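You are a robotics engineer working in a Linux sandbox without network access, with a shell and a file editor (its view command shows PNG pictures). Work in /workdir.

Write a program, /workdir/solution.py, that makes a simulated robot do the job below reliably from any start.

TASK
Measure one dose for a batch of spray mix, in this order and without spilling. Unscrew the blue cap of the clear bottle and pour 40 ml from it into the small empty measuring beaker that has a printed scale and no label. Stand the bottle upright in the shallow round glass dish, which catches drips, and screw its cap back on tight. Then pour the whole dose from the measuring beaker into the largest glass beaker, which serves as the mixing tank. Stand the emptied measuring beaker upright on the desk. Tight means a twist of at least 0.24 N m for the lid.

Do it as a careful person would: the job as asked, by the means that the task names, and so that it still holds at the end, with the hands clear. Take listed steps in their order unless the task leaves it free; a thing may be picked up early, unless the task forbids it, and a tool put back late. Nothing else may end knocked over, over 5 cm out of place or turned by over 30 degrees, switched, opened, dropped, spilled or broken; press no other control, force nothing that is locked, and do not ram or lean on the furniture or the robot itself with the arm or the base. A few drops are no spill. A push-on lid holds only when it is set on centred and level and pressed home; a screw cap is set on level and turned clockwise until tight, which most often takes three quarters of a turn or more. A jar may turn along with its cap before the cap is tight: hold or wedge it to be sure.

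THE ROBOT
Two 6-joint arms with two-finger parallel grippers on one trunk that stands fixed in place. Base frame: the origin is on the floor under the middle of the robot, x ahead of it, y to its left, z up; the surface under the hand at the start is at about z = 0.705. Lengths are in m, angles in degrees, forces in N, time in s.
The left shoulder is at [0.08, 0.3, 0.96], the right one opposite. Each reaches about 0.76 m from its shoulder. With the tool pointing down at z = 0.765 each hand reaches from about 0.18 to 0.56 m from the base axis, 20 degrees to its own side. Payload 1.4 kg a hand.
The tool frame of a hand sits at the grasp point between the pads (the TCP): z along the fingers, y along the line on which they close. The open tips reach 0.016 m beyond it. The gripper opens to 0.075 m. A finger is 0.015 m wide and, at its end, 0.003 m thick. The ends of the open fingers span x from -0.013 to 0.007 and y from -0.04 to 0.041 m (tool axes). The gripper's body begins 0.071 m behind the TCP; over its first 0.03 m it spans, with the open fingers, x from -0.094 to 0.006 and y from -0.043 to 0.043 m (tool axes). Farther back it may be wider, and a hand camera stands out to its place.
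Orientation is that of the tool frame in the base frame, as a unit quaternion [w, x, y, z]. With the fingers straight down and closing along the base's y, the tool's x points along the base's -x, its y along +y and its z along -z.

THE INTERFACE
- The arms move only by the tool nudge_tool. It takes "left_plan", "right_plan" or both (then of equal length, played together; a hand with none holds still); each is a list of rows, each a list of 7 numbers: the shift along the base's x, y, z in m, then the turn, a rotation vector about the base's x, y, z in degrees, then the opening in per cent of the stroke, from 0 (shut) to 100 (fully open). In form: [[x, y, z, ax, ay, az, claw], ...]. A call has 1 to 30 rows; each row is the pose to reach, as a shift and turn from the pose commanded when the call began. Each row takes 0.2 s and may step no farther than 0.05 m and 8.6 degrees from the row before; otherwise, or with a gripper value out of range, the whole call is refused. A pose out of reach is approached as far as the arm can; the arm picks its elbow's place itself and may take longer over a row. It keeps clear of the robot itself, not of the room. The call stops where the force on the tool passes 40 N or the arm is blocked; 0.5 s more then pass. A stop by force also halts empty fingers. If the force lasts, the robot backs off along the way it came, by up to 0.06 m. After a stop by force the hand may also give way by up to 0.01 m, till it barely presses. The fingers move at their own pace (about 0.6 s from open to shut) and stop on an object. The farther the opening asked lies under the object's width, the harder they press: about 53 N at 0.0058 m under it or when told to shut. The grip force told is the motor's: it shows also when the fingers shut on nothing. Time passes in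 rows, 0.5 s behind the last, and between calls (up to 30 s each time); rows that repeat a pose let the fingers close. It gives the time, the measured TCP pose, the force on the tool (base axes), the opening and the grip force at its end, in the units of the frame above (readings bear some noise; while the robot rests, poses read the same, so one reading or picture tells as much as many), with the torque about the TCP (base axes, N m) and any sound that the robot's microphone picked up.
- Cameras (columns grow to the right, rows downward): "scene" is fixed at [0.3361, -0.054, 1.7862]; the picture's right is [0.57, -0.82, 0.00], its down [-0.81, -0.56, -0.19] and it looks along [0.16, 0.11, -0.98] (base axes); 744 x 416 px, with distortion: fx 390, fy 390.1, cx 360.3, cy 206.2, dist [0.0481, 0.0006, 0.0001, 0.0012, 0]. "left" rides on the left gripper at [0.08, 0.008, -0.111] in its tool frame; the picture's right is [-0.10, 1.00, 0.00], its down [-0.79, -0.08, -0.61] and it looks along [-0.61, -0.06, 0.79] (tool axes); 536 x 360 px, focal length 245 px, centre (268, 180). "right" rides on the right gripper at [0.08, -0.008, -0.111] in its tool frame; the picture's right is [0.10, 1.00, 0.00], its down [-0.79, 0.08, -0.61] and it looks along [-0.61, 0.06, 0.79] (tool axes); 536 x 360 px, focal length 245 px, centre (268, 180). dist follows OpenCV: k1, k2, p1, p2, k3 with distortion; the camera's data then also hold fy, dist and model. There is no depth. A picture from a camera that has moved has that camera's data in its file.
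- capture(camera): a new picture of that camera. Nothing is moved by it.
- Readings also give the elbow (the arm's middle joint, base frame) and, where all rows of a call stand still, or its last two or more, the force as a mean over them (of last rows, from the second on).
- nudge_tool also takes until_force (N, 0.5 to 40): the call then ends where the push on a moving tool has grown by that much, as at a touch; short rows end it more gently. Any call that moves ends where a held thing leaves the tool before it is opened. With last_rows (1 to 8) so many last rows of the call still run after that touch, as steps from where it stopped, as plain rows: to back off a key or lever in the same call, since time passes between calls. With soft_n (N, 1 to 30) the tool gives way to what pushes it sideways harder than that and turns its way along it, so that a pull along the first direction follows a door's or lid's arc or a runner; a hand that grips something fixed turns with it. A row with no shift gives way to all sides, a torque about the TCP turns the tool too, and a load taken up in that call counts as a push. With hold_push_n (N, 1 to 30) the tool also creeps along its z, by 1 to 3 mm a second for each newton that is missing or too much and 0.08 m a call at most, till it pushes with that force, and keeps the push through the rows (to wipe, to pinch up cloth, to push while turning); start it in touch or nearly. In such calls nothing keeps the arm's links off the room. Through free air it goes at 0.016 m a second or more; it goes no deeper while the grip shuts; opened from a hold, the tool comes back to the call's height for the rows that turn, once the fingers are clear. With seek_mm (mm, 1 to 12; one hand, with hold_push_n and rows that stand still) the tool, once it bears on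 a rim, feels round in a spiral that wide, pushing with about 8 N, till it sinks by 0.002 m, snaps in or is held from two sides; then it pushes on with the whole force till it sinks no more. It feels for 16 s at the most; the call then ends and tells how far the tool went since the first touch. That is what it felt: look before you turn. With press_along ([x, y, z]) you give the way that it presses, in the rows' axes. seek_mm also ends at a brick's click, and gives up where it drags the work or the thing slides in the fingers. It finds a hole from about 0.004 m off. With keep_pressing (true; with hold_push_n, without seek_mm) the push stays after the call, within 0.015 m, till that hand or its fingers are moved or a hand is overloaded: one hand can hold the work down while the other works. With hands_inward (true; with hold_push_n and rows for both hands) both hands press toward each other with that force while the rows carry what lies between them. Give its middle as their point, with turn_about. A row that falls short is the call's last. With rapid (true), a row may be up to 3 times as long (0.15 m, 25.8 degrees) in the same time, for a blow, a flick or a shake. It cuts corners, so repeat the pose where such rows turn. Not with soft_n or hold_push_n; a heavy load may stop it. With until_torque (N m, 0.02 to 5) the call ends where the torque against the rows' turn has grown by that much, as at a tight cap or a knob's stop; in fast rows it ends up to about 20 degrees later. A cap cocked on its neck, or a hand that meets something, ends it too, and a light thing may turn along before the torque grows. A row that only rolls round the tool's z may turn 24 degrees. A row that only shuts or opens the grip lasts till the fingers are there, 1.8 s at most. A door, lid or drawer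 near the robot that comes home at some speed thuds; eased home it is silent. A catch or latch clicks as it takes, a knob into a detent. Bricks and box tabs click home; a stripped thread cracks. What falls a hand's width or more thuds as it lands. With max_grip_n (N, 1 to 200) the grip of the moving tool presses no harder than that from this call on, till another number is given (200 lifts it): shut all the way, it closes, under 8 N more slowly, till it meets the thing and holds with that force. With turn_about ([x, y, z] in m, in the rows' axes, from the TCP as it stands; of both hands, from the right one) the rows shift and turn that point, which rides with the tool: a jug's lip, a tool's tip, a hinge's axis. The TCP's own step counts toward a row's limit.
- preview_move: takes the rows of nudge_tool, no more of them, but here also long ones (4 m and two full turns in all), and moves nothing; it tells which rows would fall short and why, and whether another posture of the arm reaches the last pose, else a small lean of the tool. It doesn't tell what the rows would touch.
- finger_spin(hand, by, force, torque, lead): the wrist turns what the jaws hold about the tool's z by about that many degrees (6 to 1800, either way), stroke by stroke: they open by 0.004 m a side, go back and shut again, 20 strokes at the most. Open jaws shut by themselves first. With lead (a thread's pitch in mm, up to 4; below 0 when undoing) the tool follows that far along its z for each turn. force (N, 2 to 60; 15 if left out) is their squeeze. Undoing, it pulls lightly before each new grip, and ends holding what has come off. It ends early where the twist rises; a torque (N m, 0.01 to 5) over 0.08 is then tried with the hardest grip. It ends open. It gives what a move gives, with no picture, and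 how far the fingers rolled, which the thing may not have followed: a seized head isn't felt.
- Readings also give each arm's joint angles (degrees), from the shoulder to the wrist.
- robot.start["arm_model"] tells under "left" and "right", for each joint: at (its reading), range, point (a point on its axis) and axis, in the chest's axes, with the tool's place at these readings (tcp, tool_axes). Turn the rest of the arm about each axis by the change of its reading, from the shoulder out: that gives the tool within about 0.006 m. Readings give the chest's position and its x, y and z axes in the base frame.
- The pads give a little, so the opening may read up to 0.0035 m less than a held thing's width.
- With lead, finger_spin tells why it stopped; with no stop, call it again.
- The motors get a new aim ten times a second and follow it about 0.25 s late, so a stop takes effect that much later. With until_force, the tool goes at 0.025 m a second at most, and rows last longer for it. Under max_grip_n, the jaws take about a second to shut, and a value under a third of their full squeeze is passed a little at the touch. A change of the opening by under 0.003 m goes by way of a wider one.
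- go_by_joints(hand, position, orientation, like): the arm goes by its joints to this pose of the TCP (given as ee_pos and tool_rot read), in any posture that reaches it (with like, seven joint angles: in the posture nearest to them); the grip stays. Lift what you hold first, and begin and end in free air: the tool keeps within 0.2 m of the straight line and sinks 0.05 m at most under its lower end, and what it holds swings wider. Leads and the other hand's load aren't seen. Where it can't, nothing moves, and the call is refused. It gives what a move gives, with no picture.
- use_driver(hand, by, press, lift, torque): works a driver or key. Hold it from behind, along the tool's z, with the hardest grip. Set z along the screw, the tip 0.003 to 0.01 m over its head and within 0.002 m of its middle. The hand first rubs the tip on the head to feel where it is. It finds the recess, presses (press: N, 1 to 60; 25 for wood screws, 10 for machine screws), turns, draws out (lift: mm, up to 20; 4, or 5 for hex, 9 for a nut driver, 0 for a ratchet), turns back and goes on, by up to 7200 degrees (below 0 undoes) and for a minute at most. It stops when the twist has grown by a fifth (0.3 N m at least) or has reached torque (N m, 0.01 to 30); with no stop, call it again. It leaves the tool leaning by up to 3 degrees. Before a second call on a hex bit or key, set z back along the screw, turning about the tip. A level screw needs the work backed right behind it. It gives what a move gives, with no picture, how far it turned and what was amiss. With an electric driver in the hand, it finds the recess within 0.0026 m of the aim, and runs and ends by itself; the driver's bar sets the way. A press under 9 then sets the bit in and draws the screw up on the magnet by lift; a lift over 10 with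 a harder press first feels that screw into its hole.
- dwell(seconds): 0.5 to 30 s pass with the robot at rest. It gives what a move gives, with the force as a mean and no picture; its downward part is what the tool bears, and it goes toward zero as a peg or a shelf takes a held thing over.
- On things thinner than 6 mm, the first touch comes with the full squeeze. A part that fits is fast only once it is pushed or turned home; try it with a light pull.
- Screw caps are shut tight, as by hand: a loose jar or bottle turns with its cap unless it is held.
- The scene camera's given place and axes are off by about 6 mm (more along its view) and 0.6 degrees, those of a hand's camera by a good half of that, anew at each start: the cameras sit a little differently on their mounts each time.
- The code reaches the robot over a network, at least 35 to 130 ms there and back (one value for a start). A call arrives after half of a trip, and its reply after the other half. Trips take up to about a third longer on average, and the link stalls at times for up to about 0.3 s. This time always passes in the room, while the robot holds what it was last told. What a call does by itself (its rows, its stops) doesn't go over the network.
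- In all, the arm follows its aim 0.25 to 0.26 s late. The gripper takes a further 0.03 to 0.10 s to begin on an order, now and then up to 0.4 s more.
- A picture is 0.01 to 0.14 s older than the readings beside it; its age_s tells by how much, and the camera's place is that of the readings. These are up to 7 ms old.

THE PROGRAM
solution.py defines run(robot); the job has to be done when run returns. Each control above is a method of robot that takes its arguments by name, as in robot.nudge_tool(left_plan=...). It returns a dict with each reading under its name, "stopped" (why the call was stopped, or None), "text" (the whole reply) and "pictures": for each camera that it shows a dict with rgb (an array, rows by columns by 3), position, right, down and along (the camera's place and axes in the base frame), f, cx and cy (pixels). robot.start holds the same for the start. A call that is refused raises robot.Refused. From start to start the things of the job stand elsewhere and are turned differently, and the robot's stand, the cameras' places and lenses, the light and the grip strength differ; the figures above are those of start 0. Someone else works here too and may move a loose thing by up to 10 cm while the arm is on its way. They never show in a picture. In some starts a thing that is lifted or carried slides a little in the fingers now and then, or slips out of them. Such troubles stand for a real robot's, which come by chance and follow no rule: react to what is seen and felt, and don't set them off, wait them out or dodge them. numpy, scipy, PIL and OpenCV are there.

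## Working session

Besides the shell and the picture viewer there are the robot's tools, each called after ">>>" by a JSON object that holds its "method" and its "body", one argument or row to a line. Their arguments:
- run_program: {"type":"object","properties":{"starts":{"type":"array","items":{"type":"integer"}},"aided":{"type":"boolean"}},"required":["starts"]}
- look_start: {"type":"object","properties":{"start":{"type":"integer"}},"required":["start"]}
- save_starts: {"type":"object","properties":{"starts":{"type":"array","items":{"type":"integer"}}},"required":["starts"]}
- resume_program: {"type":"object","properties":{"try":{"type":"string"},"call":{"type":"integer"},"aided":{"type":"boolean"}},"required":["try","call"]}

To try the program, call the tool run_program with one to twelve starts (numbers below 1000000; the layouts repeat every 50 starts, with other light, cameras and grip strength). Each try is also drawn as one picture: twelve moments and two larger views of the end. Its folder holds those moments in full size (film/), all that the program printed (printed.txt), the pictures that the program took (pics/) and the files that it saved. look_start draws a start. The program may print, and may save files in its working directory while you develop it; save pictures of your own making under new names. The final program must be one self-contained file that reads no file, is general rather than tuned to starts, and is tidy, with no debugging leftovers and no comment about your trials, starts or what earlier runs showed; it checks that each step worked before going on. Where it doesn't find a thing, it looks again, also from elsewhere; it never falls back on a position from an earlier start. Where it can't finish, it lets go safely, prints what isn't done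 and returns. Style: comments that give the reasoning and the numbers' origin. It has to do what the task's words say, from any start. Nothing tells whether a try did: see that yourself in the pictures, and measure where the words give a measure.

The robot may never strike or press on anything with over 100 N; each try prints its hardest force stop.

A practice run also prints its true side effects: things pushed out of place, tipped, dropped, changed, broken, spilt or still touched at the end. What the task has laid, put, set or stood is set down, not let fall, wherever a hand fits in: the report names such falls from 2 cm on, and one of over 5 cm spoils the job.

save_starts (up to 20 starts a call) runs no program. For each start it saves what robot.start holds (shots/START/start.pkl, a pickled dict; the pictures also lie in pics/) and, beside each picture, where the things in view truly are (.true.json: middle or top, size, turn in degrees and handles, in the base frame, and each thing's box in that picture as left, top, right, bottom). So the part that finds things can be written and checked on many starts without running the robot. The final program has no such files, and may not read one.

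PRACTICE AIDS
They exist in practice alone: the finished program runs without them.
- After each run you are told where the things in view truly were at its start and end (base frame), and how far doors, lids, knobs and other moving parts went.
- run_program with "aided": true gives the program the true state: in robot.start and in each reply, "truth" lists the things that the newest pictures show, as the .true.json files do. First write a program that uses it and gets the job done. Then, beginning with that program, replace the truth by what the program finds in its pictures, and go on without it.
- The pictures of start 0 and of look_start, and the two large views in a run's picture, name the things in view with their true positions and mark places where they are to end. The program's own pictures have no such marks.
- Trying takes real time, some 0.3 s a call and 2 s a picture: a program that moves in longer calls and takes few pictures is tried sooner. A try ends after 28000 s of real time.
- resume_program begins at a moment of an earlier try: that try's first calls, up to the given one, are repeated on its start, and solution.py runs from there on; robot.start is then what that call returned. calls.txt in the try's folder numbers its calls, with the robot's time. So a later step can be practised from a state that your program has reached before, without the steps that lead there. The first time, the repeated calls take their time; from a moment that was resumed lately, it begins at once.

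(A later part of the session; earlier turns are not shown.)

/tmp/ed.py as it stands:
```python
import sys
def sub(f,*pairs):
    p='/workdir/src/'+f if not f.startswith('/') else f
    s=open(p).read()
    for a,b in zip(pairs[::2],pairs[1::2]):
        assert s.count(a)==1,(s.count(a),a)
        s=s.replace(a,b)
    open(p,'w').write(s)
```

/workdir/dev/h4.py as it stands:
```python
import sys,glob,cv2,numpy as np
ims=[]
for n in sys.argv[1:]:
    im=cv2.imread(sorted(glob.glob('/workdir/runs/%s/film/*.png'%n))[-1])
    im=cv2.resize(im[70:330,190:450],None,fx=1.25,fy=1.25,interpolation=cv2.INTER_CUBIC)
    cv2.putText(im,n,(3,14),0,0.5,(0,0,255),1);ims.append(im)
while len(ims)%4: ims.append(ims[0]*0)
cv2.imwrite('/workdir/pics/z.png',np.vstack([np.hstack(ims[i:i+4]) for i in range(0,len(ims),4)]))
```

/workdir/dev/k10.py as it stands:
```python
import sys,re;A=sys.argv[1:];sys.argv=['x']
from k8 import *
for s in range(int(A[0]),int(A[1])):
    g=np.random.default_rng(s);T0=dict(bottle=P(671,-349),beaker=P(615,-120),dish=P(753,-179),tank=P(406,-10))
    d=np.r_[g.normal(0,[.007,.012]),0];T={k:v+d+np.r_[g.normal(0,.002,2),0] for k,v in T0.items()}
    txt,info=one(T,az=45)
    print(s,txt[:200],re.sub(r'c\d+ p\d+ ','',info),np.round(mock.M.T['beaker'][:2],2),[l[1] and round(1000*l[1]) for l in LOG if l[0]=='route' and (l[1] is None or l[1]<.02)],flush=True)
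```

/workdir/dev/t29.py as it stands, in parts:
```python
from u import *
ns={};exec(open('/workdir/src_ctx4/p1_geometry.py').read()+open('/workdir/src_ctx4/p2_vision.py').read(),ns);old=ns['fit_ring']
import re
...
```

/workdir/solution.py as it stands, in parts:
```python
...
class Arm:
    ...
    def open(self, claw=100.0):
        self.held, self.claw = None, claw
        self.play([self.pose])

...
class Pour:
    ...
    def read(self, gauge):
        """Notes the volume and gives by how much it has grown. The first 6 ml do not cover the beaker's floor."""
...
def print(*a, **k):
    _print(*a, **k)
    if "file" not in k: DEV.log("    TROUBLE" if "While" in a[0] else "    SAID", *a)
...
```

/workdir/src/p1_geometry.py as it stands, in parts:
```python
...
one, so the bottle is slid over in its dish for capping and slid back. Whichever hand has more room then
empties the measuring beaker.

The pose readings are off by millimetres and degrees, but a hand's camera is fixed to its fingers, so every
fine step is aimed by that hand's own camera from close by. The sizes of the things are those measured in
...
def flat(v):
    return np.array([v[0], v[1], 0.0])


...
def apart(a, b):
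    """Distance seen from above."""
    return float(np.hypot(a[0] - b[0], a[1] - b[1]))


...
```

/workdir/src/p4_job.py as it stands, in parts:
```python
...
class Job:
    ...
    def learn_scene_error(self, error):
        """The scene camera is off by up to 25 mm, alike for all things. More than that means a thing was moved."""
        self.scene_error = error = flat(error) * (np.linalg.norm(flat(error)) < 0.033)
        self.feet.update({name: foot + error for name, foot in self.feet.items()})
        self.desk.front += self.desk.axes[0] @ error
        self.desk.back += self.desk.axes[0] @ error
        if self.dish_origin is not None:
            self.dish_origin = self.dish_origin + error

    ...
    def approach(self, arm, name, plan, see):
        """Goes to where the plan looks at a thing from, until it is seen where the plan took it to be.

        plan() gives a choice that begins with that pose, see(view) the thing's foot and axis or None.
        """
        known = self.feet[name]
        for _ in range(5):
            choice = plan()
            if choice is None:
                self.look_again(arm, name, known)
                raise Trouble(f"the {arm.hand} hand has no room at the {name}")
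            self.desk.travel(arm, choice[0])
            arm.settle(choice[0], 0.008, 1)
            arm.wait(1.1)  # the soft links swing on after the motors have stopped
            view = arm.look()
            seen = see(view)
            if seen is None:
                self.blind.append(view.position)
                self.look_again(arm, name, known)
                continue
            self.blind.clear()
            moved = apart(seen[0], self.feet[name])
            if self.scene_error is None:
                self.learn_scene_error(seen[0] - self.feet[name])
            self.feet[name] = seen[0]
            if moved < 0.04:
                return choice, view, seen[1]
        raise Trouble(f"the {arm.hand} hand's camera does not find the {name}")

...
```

```bash
cd /workdir; cat > /tmp/e4.py <<'EOF'
from ed import sub
sub('p4_job.py',
'''        """The scene camera is off by up to 25 mm, alike for all things. More than that means a thing was moved."""
        self.scene_error = error = flat(error) * (np.linalg.norm(flat(error)) < 0.033)
''','''        """The scene camera is off alike for all things, and a hand's camera from close by much less."""
        self.scene_error = error
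''',
'''            if self.scene_error is None:
                self.learn_scene_error(seen[0] - self.feet[name])
''','''            if self.scene_error is None and apart(seen[0], known) < 0.033:  # more than the cameras err: it was moved
                self.learn_scene_error(flat(seen[0] - known))
''')
sub('p1_geometry.py',
'''empties the measuring beaker.

''','''empties the measuring beaker. Things that stand too far away or too close together for all this are first
brought nearer, and a dish that was drawn in is pushed back.

''')
EOF
PYTHONPATH=/tmp python3 /tmp/e4.py; sed -i 's/# more than the cameras err: it was moved/# any farther, it has been moved/' src/p4_job.py; awk 'length>120{print FILENAME": "FNR}' src/*.py; cat src/p1_*.py src/p2_*.py src/p3_*.py src/p3b_*.py src/p4_*.py > /tmp/clean.py; python -m pyflakes /tmp/clean.py 2>&1 | head; grep -n -i -E 'debug|trial|start [0-9]|layout|run [0-9]|truth|TODO|earlier|open\(["'"'"']' /tmp/clean.py; python dev/h4.py 031_start44 031_start444 031_start494 031_start544 031_start309 031_start316 031_start346 031_start294; cd dev; (timeout 100 python mock.py 3 9 16 | cut -c1-200 &  timeout 200 python k10.py 0 1 | cut -c1-200 & wait)
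```

```text
python3.13: No module named pyflakes
1303:        """Where the scene camera shows a thing within the hands' reach; near an earlier place, if it has one."""
3 39.9 ml.   dv0.17 t301 c201 p63 cpu6 spare8 S50 W(0.35,-0.15) drag0.27 find_station:19 plan_emptying:18
9 39.9 ml.   dv0.17 t296 c195 p63 cpu4 spare4 S50 W(0.42,-0.16) drag0.20 find_station:14 plan_beaker_grip:18 plan_emptying:17 withdraw:18 choose_beaker_arm:18
16 39.9 ml.   dv0.17 t295 c199 p63 cpu5 spare3 S50 W(0.41,-0.06) drag0.21 plan_pour:11 plan_emptying:7 choose_beaker_arm:12
0 39.9 ml.   dv0.33 t445 cpu38 spare11 S32 W(0.50,-0.06) drag0.28 plan_pour:4 find_station:13 plan_beaker_grip:4 plan_emptying:18 fetch_beaker:12 route:15 fetch_dish:11 [0.3  0.18] [None, 15]
```

```bash
cd /workdir; sed -n 75,557p src/p2_vision.py | head -c 29500
```

```text
CAMERA_PLACE = {hand: np.array([0.08, -0.008 * side, -0.111]) for hand, side in SIDE.items()}
CAMERA_AXES = {hand: square_up([(0.098 * side, 0.995, 0), (-0.787, 0.078 * side, -0.612),
                                (-0.609, 0.060 * side, 0.791)]) for hand, side in SIDE.items()}
HAND_FOCAL, HAND_CENTRE = 244.7, np.array([268.0, 180.0])
# The two open finger tips in the right hand's picture: where they lie, and their outlines from there (pixels).
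TIP_PIXELS = np.array([(200.0, 147.0), (334.0, 157.0)])
TIP_OUTLINES = np.array([
    [(-27.3, 26), (-15.7, 14), (-6.3, 3), (-3.8, 0), (-1.8, -3.3), (2.2, -3.3), (3.9, 0), (4.7, 12), (3.4, 26)],
    [(-7.7, 26), (-7.4, 14), (-4.7, 3), (-3.8, 0), (-2.0, -3.3), (1.9, -3.3), (3.9, 0), (9.6, 8), (22.8, 26)]])
TIP_MIDDLE, TIP_SPAN = np.array([0.0052, 0.0, 0.0118]), 0.078


def camera_place(hand, pictures):
    """Where the camera really sits on the tool, from where it sees its own open finger tips.

    Pictures with different backgrounds are summed, as only the dark fingers stay put in them.
    """
    slopes = []
    for picture in pictures:
        grey = np.log(np.asarray(picture["rgb"], np.float32).max(2) + 12)
        slopes.append(np.gradient(cv2.GaussianBlur(grey[:, ::-1] if hand == "left" else grey, (0, 0), 0.8)))
    tips = []
    for corners, tip in zip(TIP_OUTLINES, TIP_PIXELS):
        sides = [(a, b - a, np.ceil(np.linalg.norm(b - a))) for a, b in zip(corners[:-1], corners[1:])]
        points = np.array([a + d * t / n for a, d, n in sides for t in np.arange(0.5, n)])
        normals = np.array([unit(np.array([d[1], -d[0]])) for _, d, n in sides for _ in range(int(n))])
        for reach, step in ((24, 1.0), (1, 0.1)):
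            tries = tip + grid(reach, step)
            at = tries[:, None] + points
            rise = np.array([sample(gx, at) * normals[:, 0] + sample(gy, at) * normals[:, 1] for gy, gx in slopes])
            tip = tries[np.tanh(rise / 0.25).sum((0, 2)).argmax()]
        tips.append(tip + 0.5 - HAND_CENTRE)
    tips = np.array(tips[::-1]) * [-1, 1] if hand == "left" else np.array(tips)
    rays = np.c_[tips / HAND_FOCAL, [1, 1]] @ CAMERA_AXES[hand]
    rays /= np.hypot(rays[:, 0], rays[:, 2])[:, None]
    seen = rays * TIP_SPAN / (rays[1, 1] - rays[0, 1])
    if np.linalg.norm((seen[1] - seen[0])[[0, 2]]) > 0.002:  # not a mirrored pair, so not the fingers
        return CAMERA_PLACE[hand]
    return TIP_MIDDLE - seen.mean(0)


def in_plain_view(hand, p, R, points):
    """Whether the hand's camera shows these points well inside its picture and beside its half-shut fingers."""
    c = ((points - p) @ R - CAMERA_PLACE[hand]) @ CAMERA_AXES[hand].T
    u, v = HAND_FOCAL * c[:, :2].T / np.maximum(c[:, 2], 1e-3)
    beside_fingers = (v < -50) | (np.abs(u) > 55 + 0.85 * (v + 32))
    return bool(np.all((np.abs(u) < 240) & (np.abs(v) < 155) & beside_fingers))


# The bottle's neck bears a thin blue ring, by which it is aimed at. Heights are from the bottle's foot.
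RING_RADIUS, RING_OUTSIDE, RING_HEIGHT = 0.0152, 0.0168, 0.1165
MOUTH_RADIUS, MOUTH_HEIGHT = 0.013, 0.133
CAP_RADIUS = 0.017
CAP_TIGHT, CAP_LOOSE = 0.0115, 0.0155  # the cap's middle over the ring, screwed home and just resting
# The profile of the tight cap and the ring under it: radii, and heights from the cap's middle.
CAP_WITH_RING = [(0.016, 0.008), (CAP_RADIUS, 0.007), (CAP_RADIUS, -0.008), (0.0165, -0.0125)]

# Clear glass shows only as lines: a beaker's rim is bluer than what lies behind it, the edges of the dish
# are dark (from close by, the inner one is a faint band), and a wall or a liquid's surface is a step to
# darker. The sizes are those of the glassware as these lines show it: circles as (radius, height, look),
# the wall as (radius, from, to), and the foot's radius.
BLUE_LINE, DARK_LINE, DARK_BAND, STEP = range(4)
OUTLINES = {
    "beaker": dict(circles=[(0.0260, 0.0705, BLUE_LINE)], wall=(0.0250, 0.008, 0.062), foot=0.0232),
    "beaker with dose": dict(circles=[(0.0260, 0.0705, BLUE_LINE), (0.0234, 0.0235, STEP)],
                             wall=(0.0250, 0.008, 0.062), foot=0.0232),
    "tank": dict(circles=[(0.0465, 0.1240, BLUE_LINE)], wall=(0.0450, 0.008, 0.115), foot=0.0442),
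    "dish": dict(circles=[(0.0355, 0.0020, DARK_BAND), (0.0432, 0.0135, DARK_LINE)]),
    "dish from above": dict(circles=[(0.0355, 0.0020, DARK_LINE)]),
    "dish mirroring a lamp": dict(circles=[(0.0355, 0.0020, DARK_LINE), (0.0432, 0.0135, DARK_LINE)]),
    "bottle": dict(circles=[(0.0330, 0.072, STEP), (0.0312, 0.039, STEP)]),
    "open bottle": dict(circles=[(RING_RADIUS, RING_HEIGHT, BLUE_LINE), (0.0330, 0.072, STEP)]),
}
# The outlines that the scene camera goes by, each with a score a little over what chance matches reach.
FROM_ABOVE = {"beaker": {"beaker": 0.22}, "tank": {"tank": 0.31}, "bottle": {"open bottle": 0.42},
              "dish": {"dish from above": 0.42, "dish mirroring a lamp": 0.26}}


def outline(view, name, foot, axis=UP):
    """Pixels, outward normals and looks of the lines that a glass thing shows to this camera."""
    shape = OUTLINES[name]
    to_camera = view.position - foot
    front = to_camera - (to_camera @ axis) * axis
    span = np.linalg.norm(front)
    front, side = unit(front), np.cross(axis, unit(front))
    parts = []

    def add(angles, radius, heights, look, upright=False):
        out = np.cos(angles)[:, None] * front + np.sin(angles)[:, None] * side
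        points = foot + radius * out + np.multiply.outer(heights + 0 * angles, axis)
        parts.append((points, axis + 0 * out if upright else np.cross(axis, out), out, np.full(len(angles), look)))
    for radius, height, look in shape["circles"]:
        add(np.linspace(0, 2 * np.pi, 56, endpoint=False), radius, height, look)
    if "wall" in shape and span > 1.5 * shape["wall"][0]:
        radius, low, high = shape["wall"]
        count = int(np.clip(40 * span / np.linalg.norm(to_camera), 2, 20))  # the steeper the view, the shorter
        for sign in (-1, 1):
            add(np.full(count, sign * np.arccos(radius / span)), radius, np.linspace(low, high, count), STEP, True)
        add(np.linspace(-1.1, 1.1, 22), shape["foot"], 0.0008, STEP)
    points, tangents, outs, looks = (np.concatenate(part) for part in zip(*parts))
    px = view.pixels(points)
    along = view.pixels(points + 1e-4 * tangents) - px
    normal = np.c_[along[:, 1], -along[:, 0]] / (np.linalg.norm(along, axis=1, keepdims=True) + 1e-12)
    normal *= np.where(((view.pixels(points + 1e-4 * outs) - px) * normal).sum(1) < 0, -1, 1)[:, None]
    return px, normal, looks


def tint(rgb):
    """How blue each pixel is, whatever its brightness."""
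    log = np.log(rgb + 12)
    return log[..., 2] - 0.5 * (log[..., 0] + log[..., 1])


class Lines:
    """Finds glassware by how strongly a picture shows each of its lines, from -1 to 1."""
    PAD = 140

    def __init__(self, view, hidden=False):
        self.shown = np.ones(view.rgb.shape[:2], np.float32) * np.logical_not(hidden)

        def slope(image, dx, dy):
            return cv2.Sobel(image, cv2.CV_32F, dx, dy, ksize=1 if 2 in (dx, dy) else 3) * self.shown

        def bend(image):
            return [slope(image, 2, 0), slope(image, 1, 1) / 4, slope(image, 0, 2)]
        # Logarithms make it independent of the light; each divisor is the contrast of a faint line of its kind.
        red, blue = (cv2.GaussianBlur(np.log(view.rgb[..., k] + 12), (0, 0), 0.9) for k in (0, 2))
        bluish = cv2.GaussianBlur(tint(view.rgb), (0, 0), 1.1)
        self.fields = {BLUE_LINE: bend(-bluish / 0.008), DARK_LINE: bend(blue / 0.06),
                       DARK_BAND: bend(cv2.GaussianBlur(blue, (0, 0), 1.3) / 0.01),
                       STEP: [slope(red, 1, 0) / 0.16, slope(red, 0, 1) / 0.16]}
        self.view, self.maps = view, {}

    @staticmethod
    def response(look, field, nx, ny):
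        """Contrast across the expected line counts, contrast along it speaks for something else."""
        if look == STEP:
            across, along = field[0] * nx + field[1] * ny, field[0] * ny - field[1] * nx
        else:
            across = field[0] * nx * nx + 2 * field[1] * nx * ny + field[2] * ny * ny
            along = field[0] + field[2] - across
        return across / (1 + np.abs(across) + np.abs(along) * (2 if look in (BLUE_LINE, STEP) else 4))

    def score(self, name, foot, axis=UP):
        px, normal, looks = outline(self.view, name, foot, axis)
        total = 0.0
        for look in np.unique(looks):
            field = [sample(image, px[looks == look]) for image in self.fields[look]]
            total += self.response(look, field, *normal[looks == look].T).sum()
        return total / max(sample(self.shown, px).sum(), 0.6 * len(px))  # a part may be out of sight, but not most

    def best_shift(self, name, foot, reach):
        """The best score as the outline is shifted by up to reach pixels, and the foot and axis that go with it."""
        view = self.view
        px, normal, looks = outline(view, name, foot)
        height, width = view.rgb.shape[:2]
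        total = np.zeros((2 * reach + 1,) * 2, np.float32)
        ways = np.round(np.arctan2(normal[:, 1], normal[:, 0]) * 8 / np.pi).astype(int) % np.where(looks == STEP, 16, 8)
        for (u, v), way, look in zip(np.round(px).astype(int).tolist(), ways.tolist(), looks.tolist()):
            if -reach < u < width + reach and -reach < v < height + reach:
                if (way, look) not in self.maps:
                    nx, ny = toward(22.5 * way)[:2].astype(np.float32)
                    self.maps[way, look] = np.pad(self.response(look, self.fields[look], nx, ny), self.PAD)
                u, v = u + self.PAD - reach, v + self.PAD - reach
                total += self.maps[way, look][v:v + 2 * reach + 1, u:u + 2 * reach + 1]
        v, u = np.unravel_index(total.argmax(), total.shape)
        # A shift in the picture is a turn about the camera, which leans the thing as well.
        rim = foot + UP * OUTLINES[name]["circles"][0][1]
        about = swing(rim - view.position, view.ray(view.pixels(rim) + [u - reach, v - reach]))
        return total[v, u] / len(px), view.position + about @ (foot - view.position), about @ UP

    def search(self, name, places, reach):
        """Scores, feet and axes within reach pixels of the places, the best first."""
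        return sorted((self.best_shift(name, foot, reach) for foot in places), key=lambda fit: -fit[0])

    def refine(self, name, foot, axis):
        """Score, foot and axis of the best fit nearby. The dish is too low to show its axis."""
        height = OUTLINES[name]["circles"][0][1]
        rim, lean = foot + height * axis, np.degrees([-axis[1], axis[0]])
        sight = rim - self.view.position
        across = unit(np.cross(sight, [0.3, 0.2, 0.93]))
        # Each unknown moves the outline by about a pixel.
        basis = np.array([across, np.cross(unit(sight), across), sight / 0.05]) / self.view.scale(rim)

        def pose(v):
            axis = leaning(lean + 2 * v[3:] if len(v) > 3 else lean)
            return rim + v[:3] @ basis - height * axis, axis
        v = np.zeros(3 if name == "dish" else 5)
        for step in (1.5, 0.6):
            options = dict(initial_simplex=np.vstack([v, v + step * np.eye(len(v))]), xatol=0.05, fatol=5e-4)
            v = minimize(lambda w: 0.0012 * (w[3:] ** 2).sum() - self.score(name, *pose(w)), v,
                         method="Nelder-Mead", options=options).x
        return (self.score(name, *pose(v)), *pose(v))

    def find(self, name, near, radius):
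        """The best fit within the radius, for a hand's camera: it may look 10 degrees (45 pixels) off its reading."""
        places = [near + [x, y, 0] for x, y in grid(radius + 0.015, 0.015) if np.hypot(x, y) < radius + 0.02]
        fits = []
        for _, foot, axis in self.search(name, places, 45):
            if len(fits) < 8 and all(np.linalg.norm(foot - other) > 0.003 or angle_between(axis, lean) > 3
                                     for other, lean in fits):
                fits.append((foot, axis))
        return max((self.refine(name, *fit) for fit in fits), key=lambda fit: fit[0])

    def from_above(self, name, places):
        """The feet of all that the scene camera takes for the thing within 25 mm of the places, the best first."""
        view, feet = self.view, []
        reach = int(np.ceil(0.025 * view.scale(np.array([0.45, 0.0, DESK]))))
        for shape, least in FROM_ABOVE[name].items():
            height = OUTLINES[shape]["circles"][0][1]
            feet += [view.at_height(view.pixels(foot + height * axis), DESK + height) - height * UP
                     for score, foot, axis in self.search(shape, places, reach) if score > least]
        return feet

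    def bottle_axis(self, neck):
        """The direction from the bottle's foot to its neck, which shows how far the camera's reading leans."""
        def value(angles):
            axis = leaning(angles)
            return self.score("bottle", neck - RING_HEIGHT * axis, axis) - 0.0003 * (angles @ angles)
        angles = np.zeros(2)
        for reach, step in ((7, 1.0), (0.75, 0.25)):
            angles = max(angles + grid(reach, step), key=value)
        return leaning(angles)


def front_edge(view):
    """Where the desk's pale top gives way to the brown floor and the dark robot, in the scene camera's picture.

    The robot may stand askew to the desk, so this gives the desk's axes too: inward and to the left.
    """
    middle, depths, edges = np.array([0.3, -0.05, DESK]), np.arange(-0.15, 0.15, 0.005), []
    for azimuth in range(-60, 61, 15):
        axes = np.array([toward(azimuth), toward(azimuth + 90)])
        strip = middle + np.stack(np.broadcast_arrays(depths[:, None], np.linspace(-0.2, 0.2, 41)), -1) @ axes
        pale = sample(view.rgb[..., 2], view.pixels(strip))
        mean, median = pale.mean(1), np.median(pale, axis=1)
        front = middle @ axes[0] + depths[1 + np.argmax(median[2:] - median[:-2])]
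        edges.append(((mean[4:] - mean[:-4]).max(), axes, front))
    return max(edges, key=lambda edge: edge[0])[1:]


def blueness(rgb):
    """Over 0.25 for the cap's blue in any light, and about zero for desk, glass and robot."""
    return (rgb[..., 2] - np.maximum(rgb[..., 0], rgb[..., 1])) / (rgb[..., 2] + 25.0)


def blue_excess(rgb):
    return rgb[..., 2] - 0.5 * (rgb[..., 0] + rgb[..., 1])


def falling_edge(steps, share):
    """Where along the steps each row of shares first falls from 1 to 0."""
    return steps[0] + (steps[1] - steps[0]) * (np.minimum.accumulate(share, 1).sum(1) - 0.5)


def outside_hull(corners, points):
    """How far each point lies outside the convex hull of the corners."""
    hull = corners[cv2.convexHull(corners.astype(np.float32), returnPoints=False)[:, 0]]
    edge = np.roll(hull, -1, 0) - hull
    normal = np.c_[edge[:, 1], -edge[:, 0]] / (np.linalg.norm(edge, axis=1, keepdims=True) + 1e-9)
    normal *= -np.sign(((hull.mean(0) - hull) * normal).sum())
    return (points @ normal.T - (hull * normal).sum(1)).max(1)


def blue_blobs(view, z):
    """The places of round blue patches that have the cap's size if they lie at this height, the likeliest first."""
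    mask = cv2.morphologyEx((blueness(view.rgb) > 0.25).astype(np.uint8), cv2.MORPH_OPEN, np.ones((5, 5)))
    _, _, stats, middles = cv2.connectedComponentsWithStats(mask)
    blobs = []
    for (_, _, width, height, area), middle in zip(stats[1:], middles[1:]):
        place = view.at_height(middle, z)
        size = np.sqrt(area / np.pi) / view.scale(place) / CAP_RADIUS
        if 0.65 < size < 1.6 and area > 0.45 * max(width, height) ** 2:
            blobs.append((abs(np.log(size)), place))
    return [place for _, place in sorted(blobs, key=lambda blob: blob[0])]


def cap_edge(view, blob, margin):
    """Points on the convex outline of a blue patch and of blue within margin pixels of it, to a part of a pixel."""
    close = cv2.distanceTransform((~blob).astype(np.uint8), cv2.DIST_L2, 3) < margin
    mask = ((blueness(view.rgb) > 0.25) & close).astype(np.uint8)
    contours = cv2.findContours(mask, cv2.RETR_EXTERNAL, cv2.CHAIN_APPROX_NONE)[0]
    edge = np.vstack([contour[:, 0] for contour in contours if len(contour) > 15]).astype(float)
    edge = edge[outside_hull(edge, edge) > -1.2]
    normal = np.array([outside_hull(edge, edge + d) - outside_hull(edge, edge - d) for d in 3 * np.eye(2)]).T
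    normal /= np.linalg.norm(normal, axis=1, keepdims=True) + 1e-9
    steps = np.arange(-2.0, 3.6, 0.25)
    profile = sample(blue_excess(view.rgb), edge[:, None] + steps[:, None] * normal[:, None])
    inner, outer = profile[:, :5].max(1), profile[:, -3:].mean(1)
    share = np.clip((profile - outer[:, None]) / np.maximum(inner - outer, 1)[:, None], 0, 1)
    offset = steps[0] + 0.25 * (np.maximum.accumulate(share[:, ::-1], 1).sum(1) - 0.5)
    inside = np.all((edge > 4) & (edge < np.array(mask.shape[::-1]) - 5), axis=1)
    return (edge + offset[:, None] * normal)[inside & (inner - outer > 15)]


def fit_cap(view, near, radius):
    """The middle of the cap on its bottle if it shows within the radius, from its outline; its size gives its range."""
    mask = cv2.morphologyEx((blueness(view.rgb) > 0.25).astype(np.uint8), cv2.MORPH_OPEN, np.ones((5, 5)))
    _, labels, stats, middles = cv2.connectedComponentsWithStats(mask)
    fits = []
    for label in np.flatnonzero(stats[1:, 4] > 150) + 1:
        size = np.sqrt(stats[label, 4] / np.pi)
        ray = view.ray(middles[label])
        middle = view.position + ray * view.f * CAP_RADIUS / size / (ray @ view.axes[2])
        if apart(middle, near) > radius + 0.05 or abs(middle[2] - near[2]) > 0.06:
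            continue
        edge = cap_edge(view, labels == label, 0.45 * size)
        if len(edge) < 30:
            continue

        def miss(centre):
            corners = np.vstack([circle(centre + z * UP, UP, r) for r, z in CAP_WITH_RING])
            return outside_hull(view.pixels(corners), edge)
        for slack in (3.0, 0.7):
            middle = least_squares(miss, middle, loss="cauchy", f_scale=slack, x_scale=0.001).x
        error = np.median(np.abs(miss(middle)))
        if error < 0.03 * size and apart(middle, near) < radius and abs(middle[2] - near[2]) < 0.03:
            fits.append((error / size, middle))
    return min(fits, key=lambda fit: fit[0])[1] if fits else None


def cap_from_side(view, near, radius, axis=UP):
    """The middle of the cap if it shows within the radius, by its sides and lower edge: its top mirrors the room."""
    disc = cv2.getStructuringElement(cv2.MORPH_ELLIPSE, (int(0.5 * CAP_RADIUS * view.scale(near)) | 1,) * 2)
    mask = cv2.morphologyEx((blueness(view.rgb) > 0.25).astype(np.uint8), cv2.MORPH_OPEN, disc)  # drops thin rings
    _, _, stats, middles = cv2.connectedComponentsWithStats(mask)
    excess, fits = blue_excess(view.rgb), []
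    # Where the top mirrors something pale, the blue patch's middle lies 4 mm under the cap's.
    for (width, pixel), rise in itertools.product(zip(stats[1:, 2], middles[1:]), (0.0, 0.004)):
        ray = view.ray(pixel)
        start = view.position + ray * view.f * 2 * CAP_RADIUS / width / (ray @ view.axes[2]) + rise * axis
        if np.linalg.norm(start - near) > radius + 0.03:
            continue
        front, edge = unit(flat(-ray)), np.arccos(CAP_RADIUS / apart(start, view.position))
        angles = edge * np.r_[-np.ones(12), np.linspace(-0.8, 0.8, 16), np.ones(12)]
        heights = np.r_[np.linspace(0.004, -0.006, 12), np.full(16, -0.008), np.linspace(-0.006, 0.004, 12)]
        spokes = np.outer(np.cos(angles), front) + np.outer(np.sin(angles), np.cross(UP, front))
        body, outs = CAP_RADIUS * spokes + np.outer(heights, UP), np.where(heights[:, None] < -0.007, -UP, spokes)

        def shown(v, swell=0.0):
            return view.pixels(v[:3] + (body + swell * outs) @ (turn(front, v[3]) @ swing(UP, axis)).T)
        pose = np.r_[start, 0.0]
        for reach in (8, 6, 4, 3.5, 3.5):
            px, steps = shown(pose), np.linspace(-reach, reach, 29)
            normal = np.array([unit(v) for v in shown(pose, 0.001) - px])
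            profile = sample(excess, px[:, None] + steps[:, None] * normal[:, None])
            inner, outer = np.median(profile[:, :7], axis=1), profile[:, 7:].min(1)
            share = np.clip(2 * (profile - outer[:, None]) / np.maximum(inner - outer, 1)[:, None] - 0.5, 0, 1)
            share[:, :4] = 1
            offset, seen = falling_edge(steps, share), (inner - outer > 15) & (outer < 0.6 * inner)

            def miss(v):
                return np.r_[(((shown(v) - px) * normal).sum(1) - offset) * seen, (v[:3] - start) / 0.02, v[3] / 12]
            fit = least_squares(miss, pose, loss="cauchy", f_scale=0.2 * reach, x_scale=[0.001, 0.001, 0.001, 1])
            pose = fit.x
        share = np.mean(seen & (np.abs(fit.fun[:-4]) < 1.0))
        if share > 0.6 and np.linalg.norm(pose[:3] - near) < radius:
            fits.append((share, pose[:3]))
    return max(fits, key=lambda fit: fit[0])[1] if fits else None


def fit_ring(view, near, radius, axis=UP, cap=None):
    """Middle and axis of the neck's ring within the radius, or None twice.

    Under a cap, given as its middle and axis, only the ring's near side counts.
    """
    excess = blue_excess(view.rgb)
    blue = np.clip(excess, 0, None) * (blueness(view.rgb) > 0.08)
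    scale = view.scale(near)
    width = max(3.5, 0.0032 * scale)
    spokes = circle(np.zeros(3), axis, 1.0)
    shown = spokes @ unit(flat(view.position - near)) > (-2 if cap is None else -0.3)
    if cap is not None:
        blue[view.behind(*cap, CAP_RADIUS, 0.008)] = 0
    # A thin line, unlike the cap or the label, is bluer than what lies on both sides of it.
    px, normal = (part[shown] for part in view.circle(near, axis, RING_RADIUS))
    smooth = cv2.GaussianBlur(blue, (0, 0), 0.25 * width)
    shifts = grid(int(radius * scale), max(1, int(0.35 * width)))
    line = [sample(smooth, shifts[:, None] + px + k * width * normal) for k in (-1, 0, 1)]
    shift = shifts[np.tanh((line[1] - np.maximum(line[0], line[2])).clip(0) / 15).sum(1).argmax()]
    pose = np.r_[view.position + view.ray(view.pixels(near) + shift) * np.linalg.norm(near - view.position), 0.0, 0.0]
    across = unit(np.cross(axis, near - view.position))

    def tilt(v):
        """It is left free, so that only the ring's width tells its range."""
        return from_rotvec(v[3] * across + v[4] * np.cross(across, axis))

    def outer_edge(v):
        low, high = (view.pixels(v[:3] + (RING_OUTSIDE * spokes + z * axis) @ tilt(v).T) for z in (-0.0008, 0.0008))
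        out = outward(low + high)
        return (low + high) / 2 + out * np.abs(((high - low) / 2 * out).sum(1))[:, None], out
    steps = np.linspace(-1.1 * width, 0.9 * width, 25)
    for _ in range(6):
        px, normal = outer_edge(pose)
        profile, masked = (sample(image, px[:, None] + steps[:, None] * normal[:, None]) for image in (excess, blue))
        top = masked.argmax(1)
        outer = profile[:, -3:].mean(1)
        contrast = profile[np.arange(len(px)), top] - outer
        seen = shown & (masked.max(1) > 14) & (masked[:, -1] < 0.5 * masked.max(1)) & (contrast > 14)
        if seen.sum() < 12:
            return None, None
        share = np.clip((profile - outer[:, None]) / np.maximum(contrast, 1)[:, None], 0, 1)
        share[np.arange(len(steps)) < top[:, None]] = 1
        target = px + normal * falling_edge(steps, share)[:, None]

        def miss(v):
            return np.r_[((outer_edge(v)[0] - target) * normal).sum(1)[seen], (v[:3] - pose[:3]) / 0.01, v[3:] / 12]
        fit = least_squares(miss, pose, loss="cauchy", f_scale=0.115 * width, x_scale=[0.001, 0.001, 0.001, 1, 1])
        pose = fit.x
    share = np.sum(np.abs(fit.fun[:-5]) < 0.25 * width) / shown.sum()
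    if share < 0.45 or np.linalg.norm(pose[:3] - near) > radius + 0.01:
        return None, None
    return pose[:3], tilt(pose) @ axis


def snap(image, px, normal, ridge):
    """Moves points along their normals onto the nearest ridge or rise of the image; gives them with weights."""
    steps = np.arange(-2.0, 2.1, 0.25)

    def at(offset):
        return sample(image, px[:, None] + (steps + offset)[:, None] * normal[:, None])
    strength = at(0) - 0.5 * (at(2.5) + at(-2.5)) if ridge else at(1) - at(-1)
    peak = strength.max(1)
    if ridge:  # it must stand over both sides, by more than the grain
        trust = ((at(0) - np.maximum(at(3), at(-3)))[np.arange(len(px)), strength.argmax(1)] - 0.004) / 0.015
    else:
        trust = peak / max(np.percentile(peak, 70), 1e-6)
    weight = np.clip(strength - 0.6 * peak[:, None], 1e-9, None)
    found = (strength[:, 0] < peak) & (strength[:, -1] < peak)
    return px + normal * (weight @ steps / weight.sum(1))[:, None], normal, np.clip(trust, 0, 1) * found


class Gauge:
    """Reads the measuring beaker in one picture, by how deep the liquid's surface lies under the rim."""
    RIM_RADIUS, RIM_HEIGHT = OUTLINES["beaker"]["circles"][0][:2]
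    SURFACE_RADIUS = 0.0234
    # The beaker's inside: its depth, and its bore of 47.3 mm. The printed marks do not agree with that bore.
    EMPTY_DEPTH, ML_PER_M = 0.0691, 1760.0

    def __init__(self, view, rim, axis):
        self.view = view
        self.pose = np.r_[rim, np.degrees([-axis[1], axis[0]])]
        bluish = cv2.GaussianBlur(tint(view.rgb), (0, 0), 0.7)
        for _ in range(3):
            self.rim_edge = snap(bluish, *self.rim_circle(self.pose), ridge=True)
            self.pose = self.fit(self.pose)
        self.rim, self.axis = self.pose[:3], leaning(self.pose[3:])
        self.faintness = min(0.4, 1 - self.rim_edge[2].mean())  # against the desk's sheen, the rim hardly stands out
        # The liquid is faintly green: it takes more of the red than glass or a shadow does.
        self.red = cv2.GaussianBlur(np.log((view.rgb[..., 0] + 12) / (view.rgb[..., 1] + 12)), (0, 0), 0.7)

    def rim_circle(self, pose):
        return self.view.circle(pose[:3], leaning(pose[3:5]), self.RIM_RADIUS, 72)

    def surface_circle(self, pose):
        axis = leaning(pose[3:5])
        return self.view.circle(pose[:3] - pose[5] * axis, axis, pose[6], 72)

    def fit(self, start, surface_edge=None):
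        """The rim's middle, the two angles of the axis and, given the surface's edge, its depth and radius."""
        def miss(pose):
            pairs = [(self.rim_circle(pose)[0], self.rim_edge)]
            if surface_edge is not None:
                pairs.append((self.surface_circle(pose)[0], surface_edge))
            across = [((px - target) * normal).sum(1) * trust for px, (target, normal, trust) in pairs]
            return np.concatenate(across + [(pose[:3] - start[:3]) / 0.005, 0.3 * (pose[3:5] - start[3:5])])
        units = [0.001, 0.001, 0.001, 1, 1, 0.001, 0.001]
        return least_squares(miss, start, loss="soft_l1", f_scale=0.25, x_scale=units[:len(start)]).x

    def volume(self):
        """In ml; None where no calm surface shows, whose edge would be a clear step nearly all the way round."""
        sight = unit(flat(self.rim - self.view.position))[:2]
        poses = [np.r_[self.rim, self.pose[3:] + roll * sight, depth, self.SURFACE_RADIUS]
                 for depth in np.arange(0.015, 0.07, 0.0005) for roll in range(-2, 3)]
        px, normal = (np.array(part) for part in zip(*map(self.surface_circle, poses)))
        steps = np.tanh((sample(self.red, px + 1.8 * normal) - sample(self.red, px - 1.5 * normal)) / 0.03).mean(1)
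        if steps.max() < 0.45:
            return None
        pose = poses[steps.argmax()]
        for _ in range(3):
            pose = self.fit(pose, snap(self.red, *self.surface_circle(pose), ridge=False))
        # Of a faint rim only the upper edge shows, up to 1.3 mm over the middle of its bead.
        return (self.EMPTY_DEPTH - pose[5] + 0.0032 * self.faintness) * self.ML_PER_M
```

View /workdir/pics/z.png

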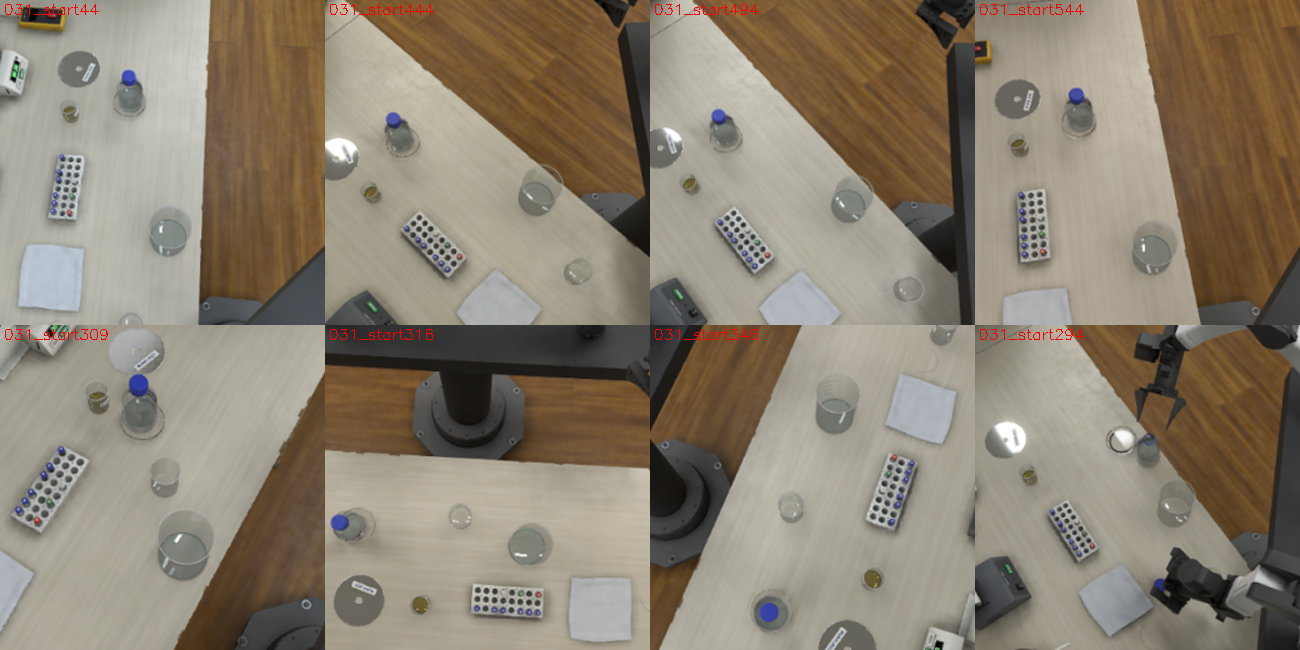

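```bash
cd /workdir; cp /tmp/clean.py dev/clean_032.py; cp /tmp/clean.py solution.py; rm -rf src_bak14b; cp -r src src_bak14b; python - <<'EOF'
import ast,re
s=open('/workdir/solution.py').read();t=ast.parse(s)
names=[n.name for n in ast.walk(t) if isinstance(n,(ast.FunctionDef,ast.ClassDef))]
names+=[x.id for n in t.body if isinstance(n,ast.Assign) for tt in n.targets for x in ast.walk(tt) if isinstance(x,ast.Name)]
print('used once:',[n for n in set(names) if len(re.findall(r'\b'+n+r'\b',s))<2])
# unused locals / undefined names
import builtins,symtable
top=symtable.symtable(s,'s','exec');g={x.get_name() for x in top.get_symbols() if x.is_assigned() or x.is_imported() or x.is_namespace()}
def walk(tb):
    for x in tb.get_symbols():
        if x.is_global() and x.get_name() not in g and not hasattr(builtins,x.get_name()): print('undefined',tb.get_name(),x.get_name())
    for c in tb.get_children(): walk(c)
walk(top)
for f in ast.walk(t):
    if isinstance(f,ast.FunctionDef):
        st={n.id for n in ast.walk(f) if isinstance(n,ast.Name) and isinstance(n.ctx,ast.Store)};ld={n.id for n in ast.walk(f) if isinstance(n,ast.Name) and isinstance(n.ctx,ast.Load)}
        if st-ld-{'_'}: print('unused',f.name,st-ld-{'_'})
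print(len(s.splitlines()))
EOF
```

```text
used once: []
2309
```

```bash
cd /workdir; cmp solution.py dev/clean_032.py && echo same; wc -l solution.py; python -m py_compile solution.py && echo ok; sed -n 1,60p solution.py; grep -n "truth\|open(\|pickle\|np.save\|imwrite" solution.py | head
```

```text
same
2309 solution.py
ok
"""Measure 40 ml from the bottle into the measuring beaker, recap the bottle in the dish, tip the dose into the tank.

The right hand holds the bottle throughout. The left hand unscrews the cap, keeps it while its camera
watches the pour, and screws it on again. The cap needs both hands and the dish usually lies beyond the left
one, so the bottle is slid over in its dish for capping and slid back. Whichever hand has more room then
empties the measuring beaker. Things that stand too far away or too close together for all this are first
brought nearer, and a dish that was drawn in is pushed back.

The pose readings are off by millimetres and degrees, but a hand's camera is fixed to its fingers, so every
fine step is aimed by that hand's own camera from close by. The sizes of the things are those measured in
pictures of them; their places are found anew each time. Lengths are in m and angles in degrees.
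"""
import contextlib
import itertools

import cv2
import numpy as np
from scipy.ndimage import map_coordinates
from scipy.optimize import least_squares, minimize
from scipy.spatial.transform import Rotation

# ---------------------------------------------------------------------------------------------- geometry

DESK = 0.705  # the given height of its top
UP = np.array([0.0, 0.0, 1.0])
SIDE = {"left": -1.0, "right": 1.0}


def unit(v):
    return v / (np.linalg.norm(v) + 1e-12)


def flat(v):
    return np.array([v[0], v[1], 0.0])


def on_desk(p):
    return np.array([p[0], p[1], DESK])


def apart(a, b):
    """Distance seen from above."""
    return float(np.hypot(a[0] - b[0], a[1] - b[1]))


def toward(azimuth):
    return np.array([np.cos(np.radians(azimuth)), np.sin(np.radians(azimuth)), 0.0])


def azimuth_of(v):
    return float(np.degrees(np.arctan2(v[1], v[0])))


def from_rotvec(v):
    return cv2.Rodrigues(np.radians(np.asarray(v, float)))[0]


def rotvec(R):
    return np.degrees(Rotation.from_matrix(R).as_rotvec())

935:    def open(self, claw=100.0):
945:            self.open()
1456:        arm.open()
1532:        right.open()
1649:        left.open(CAP_CLAW)
1790:        left.open()
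2175:        right.open(0.0)
2184:        right.open()
2245:                arm.open()
```

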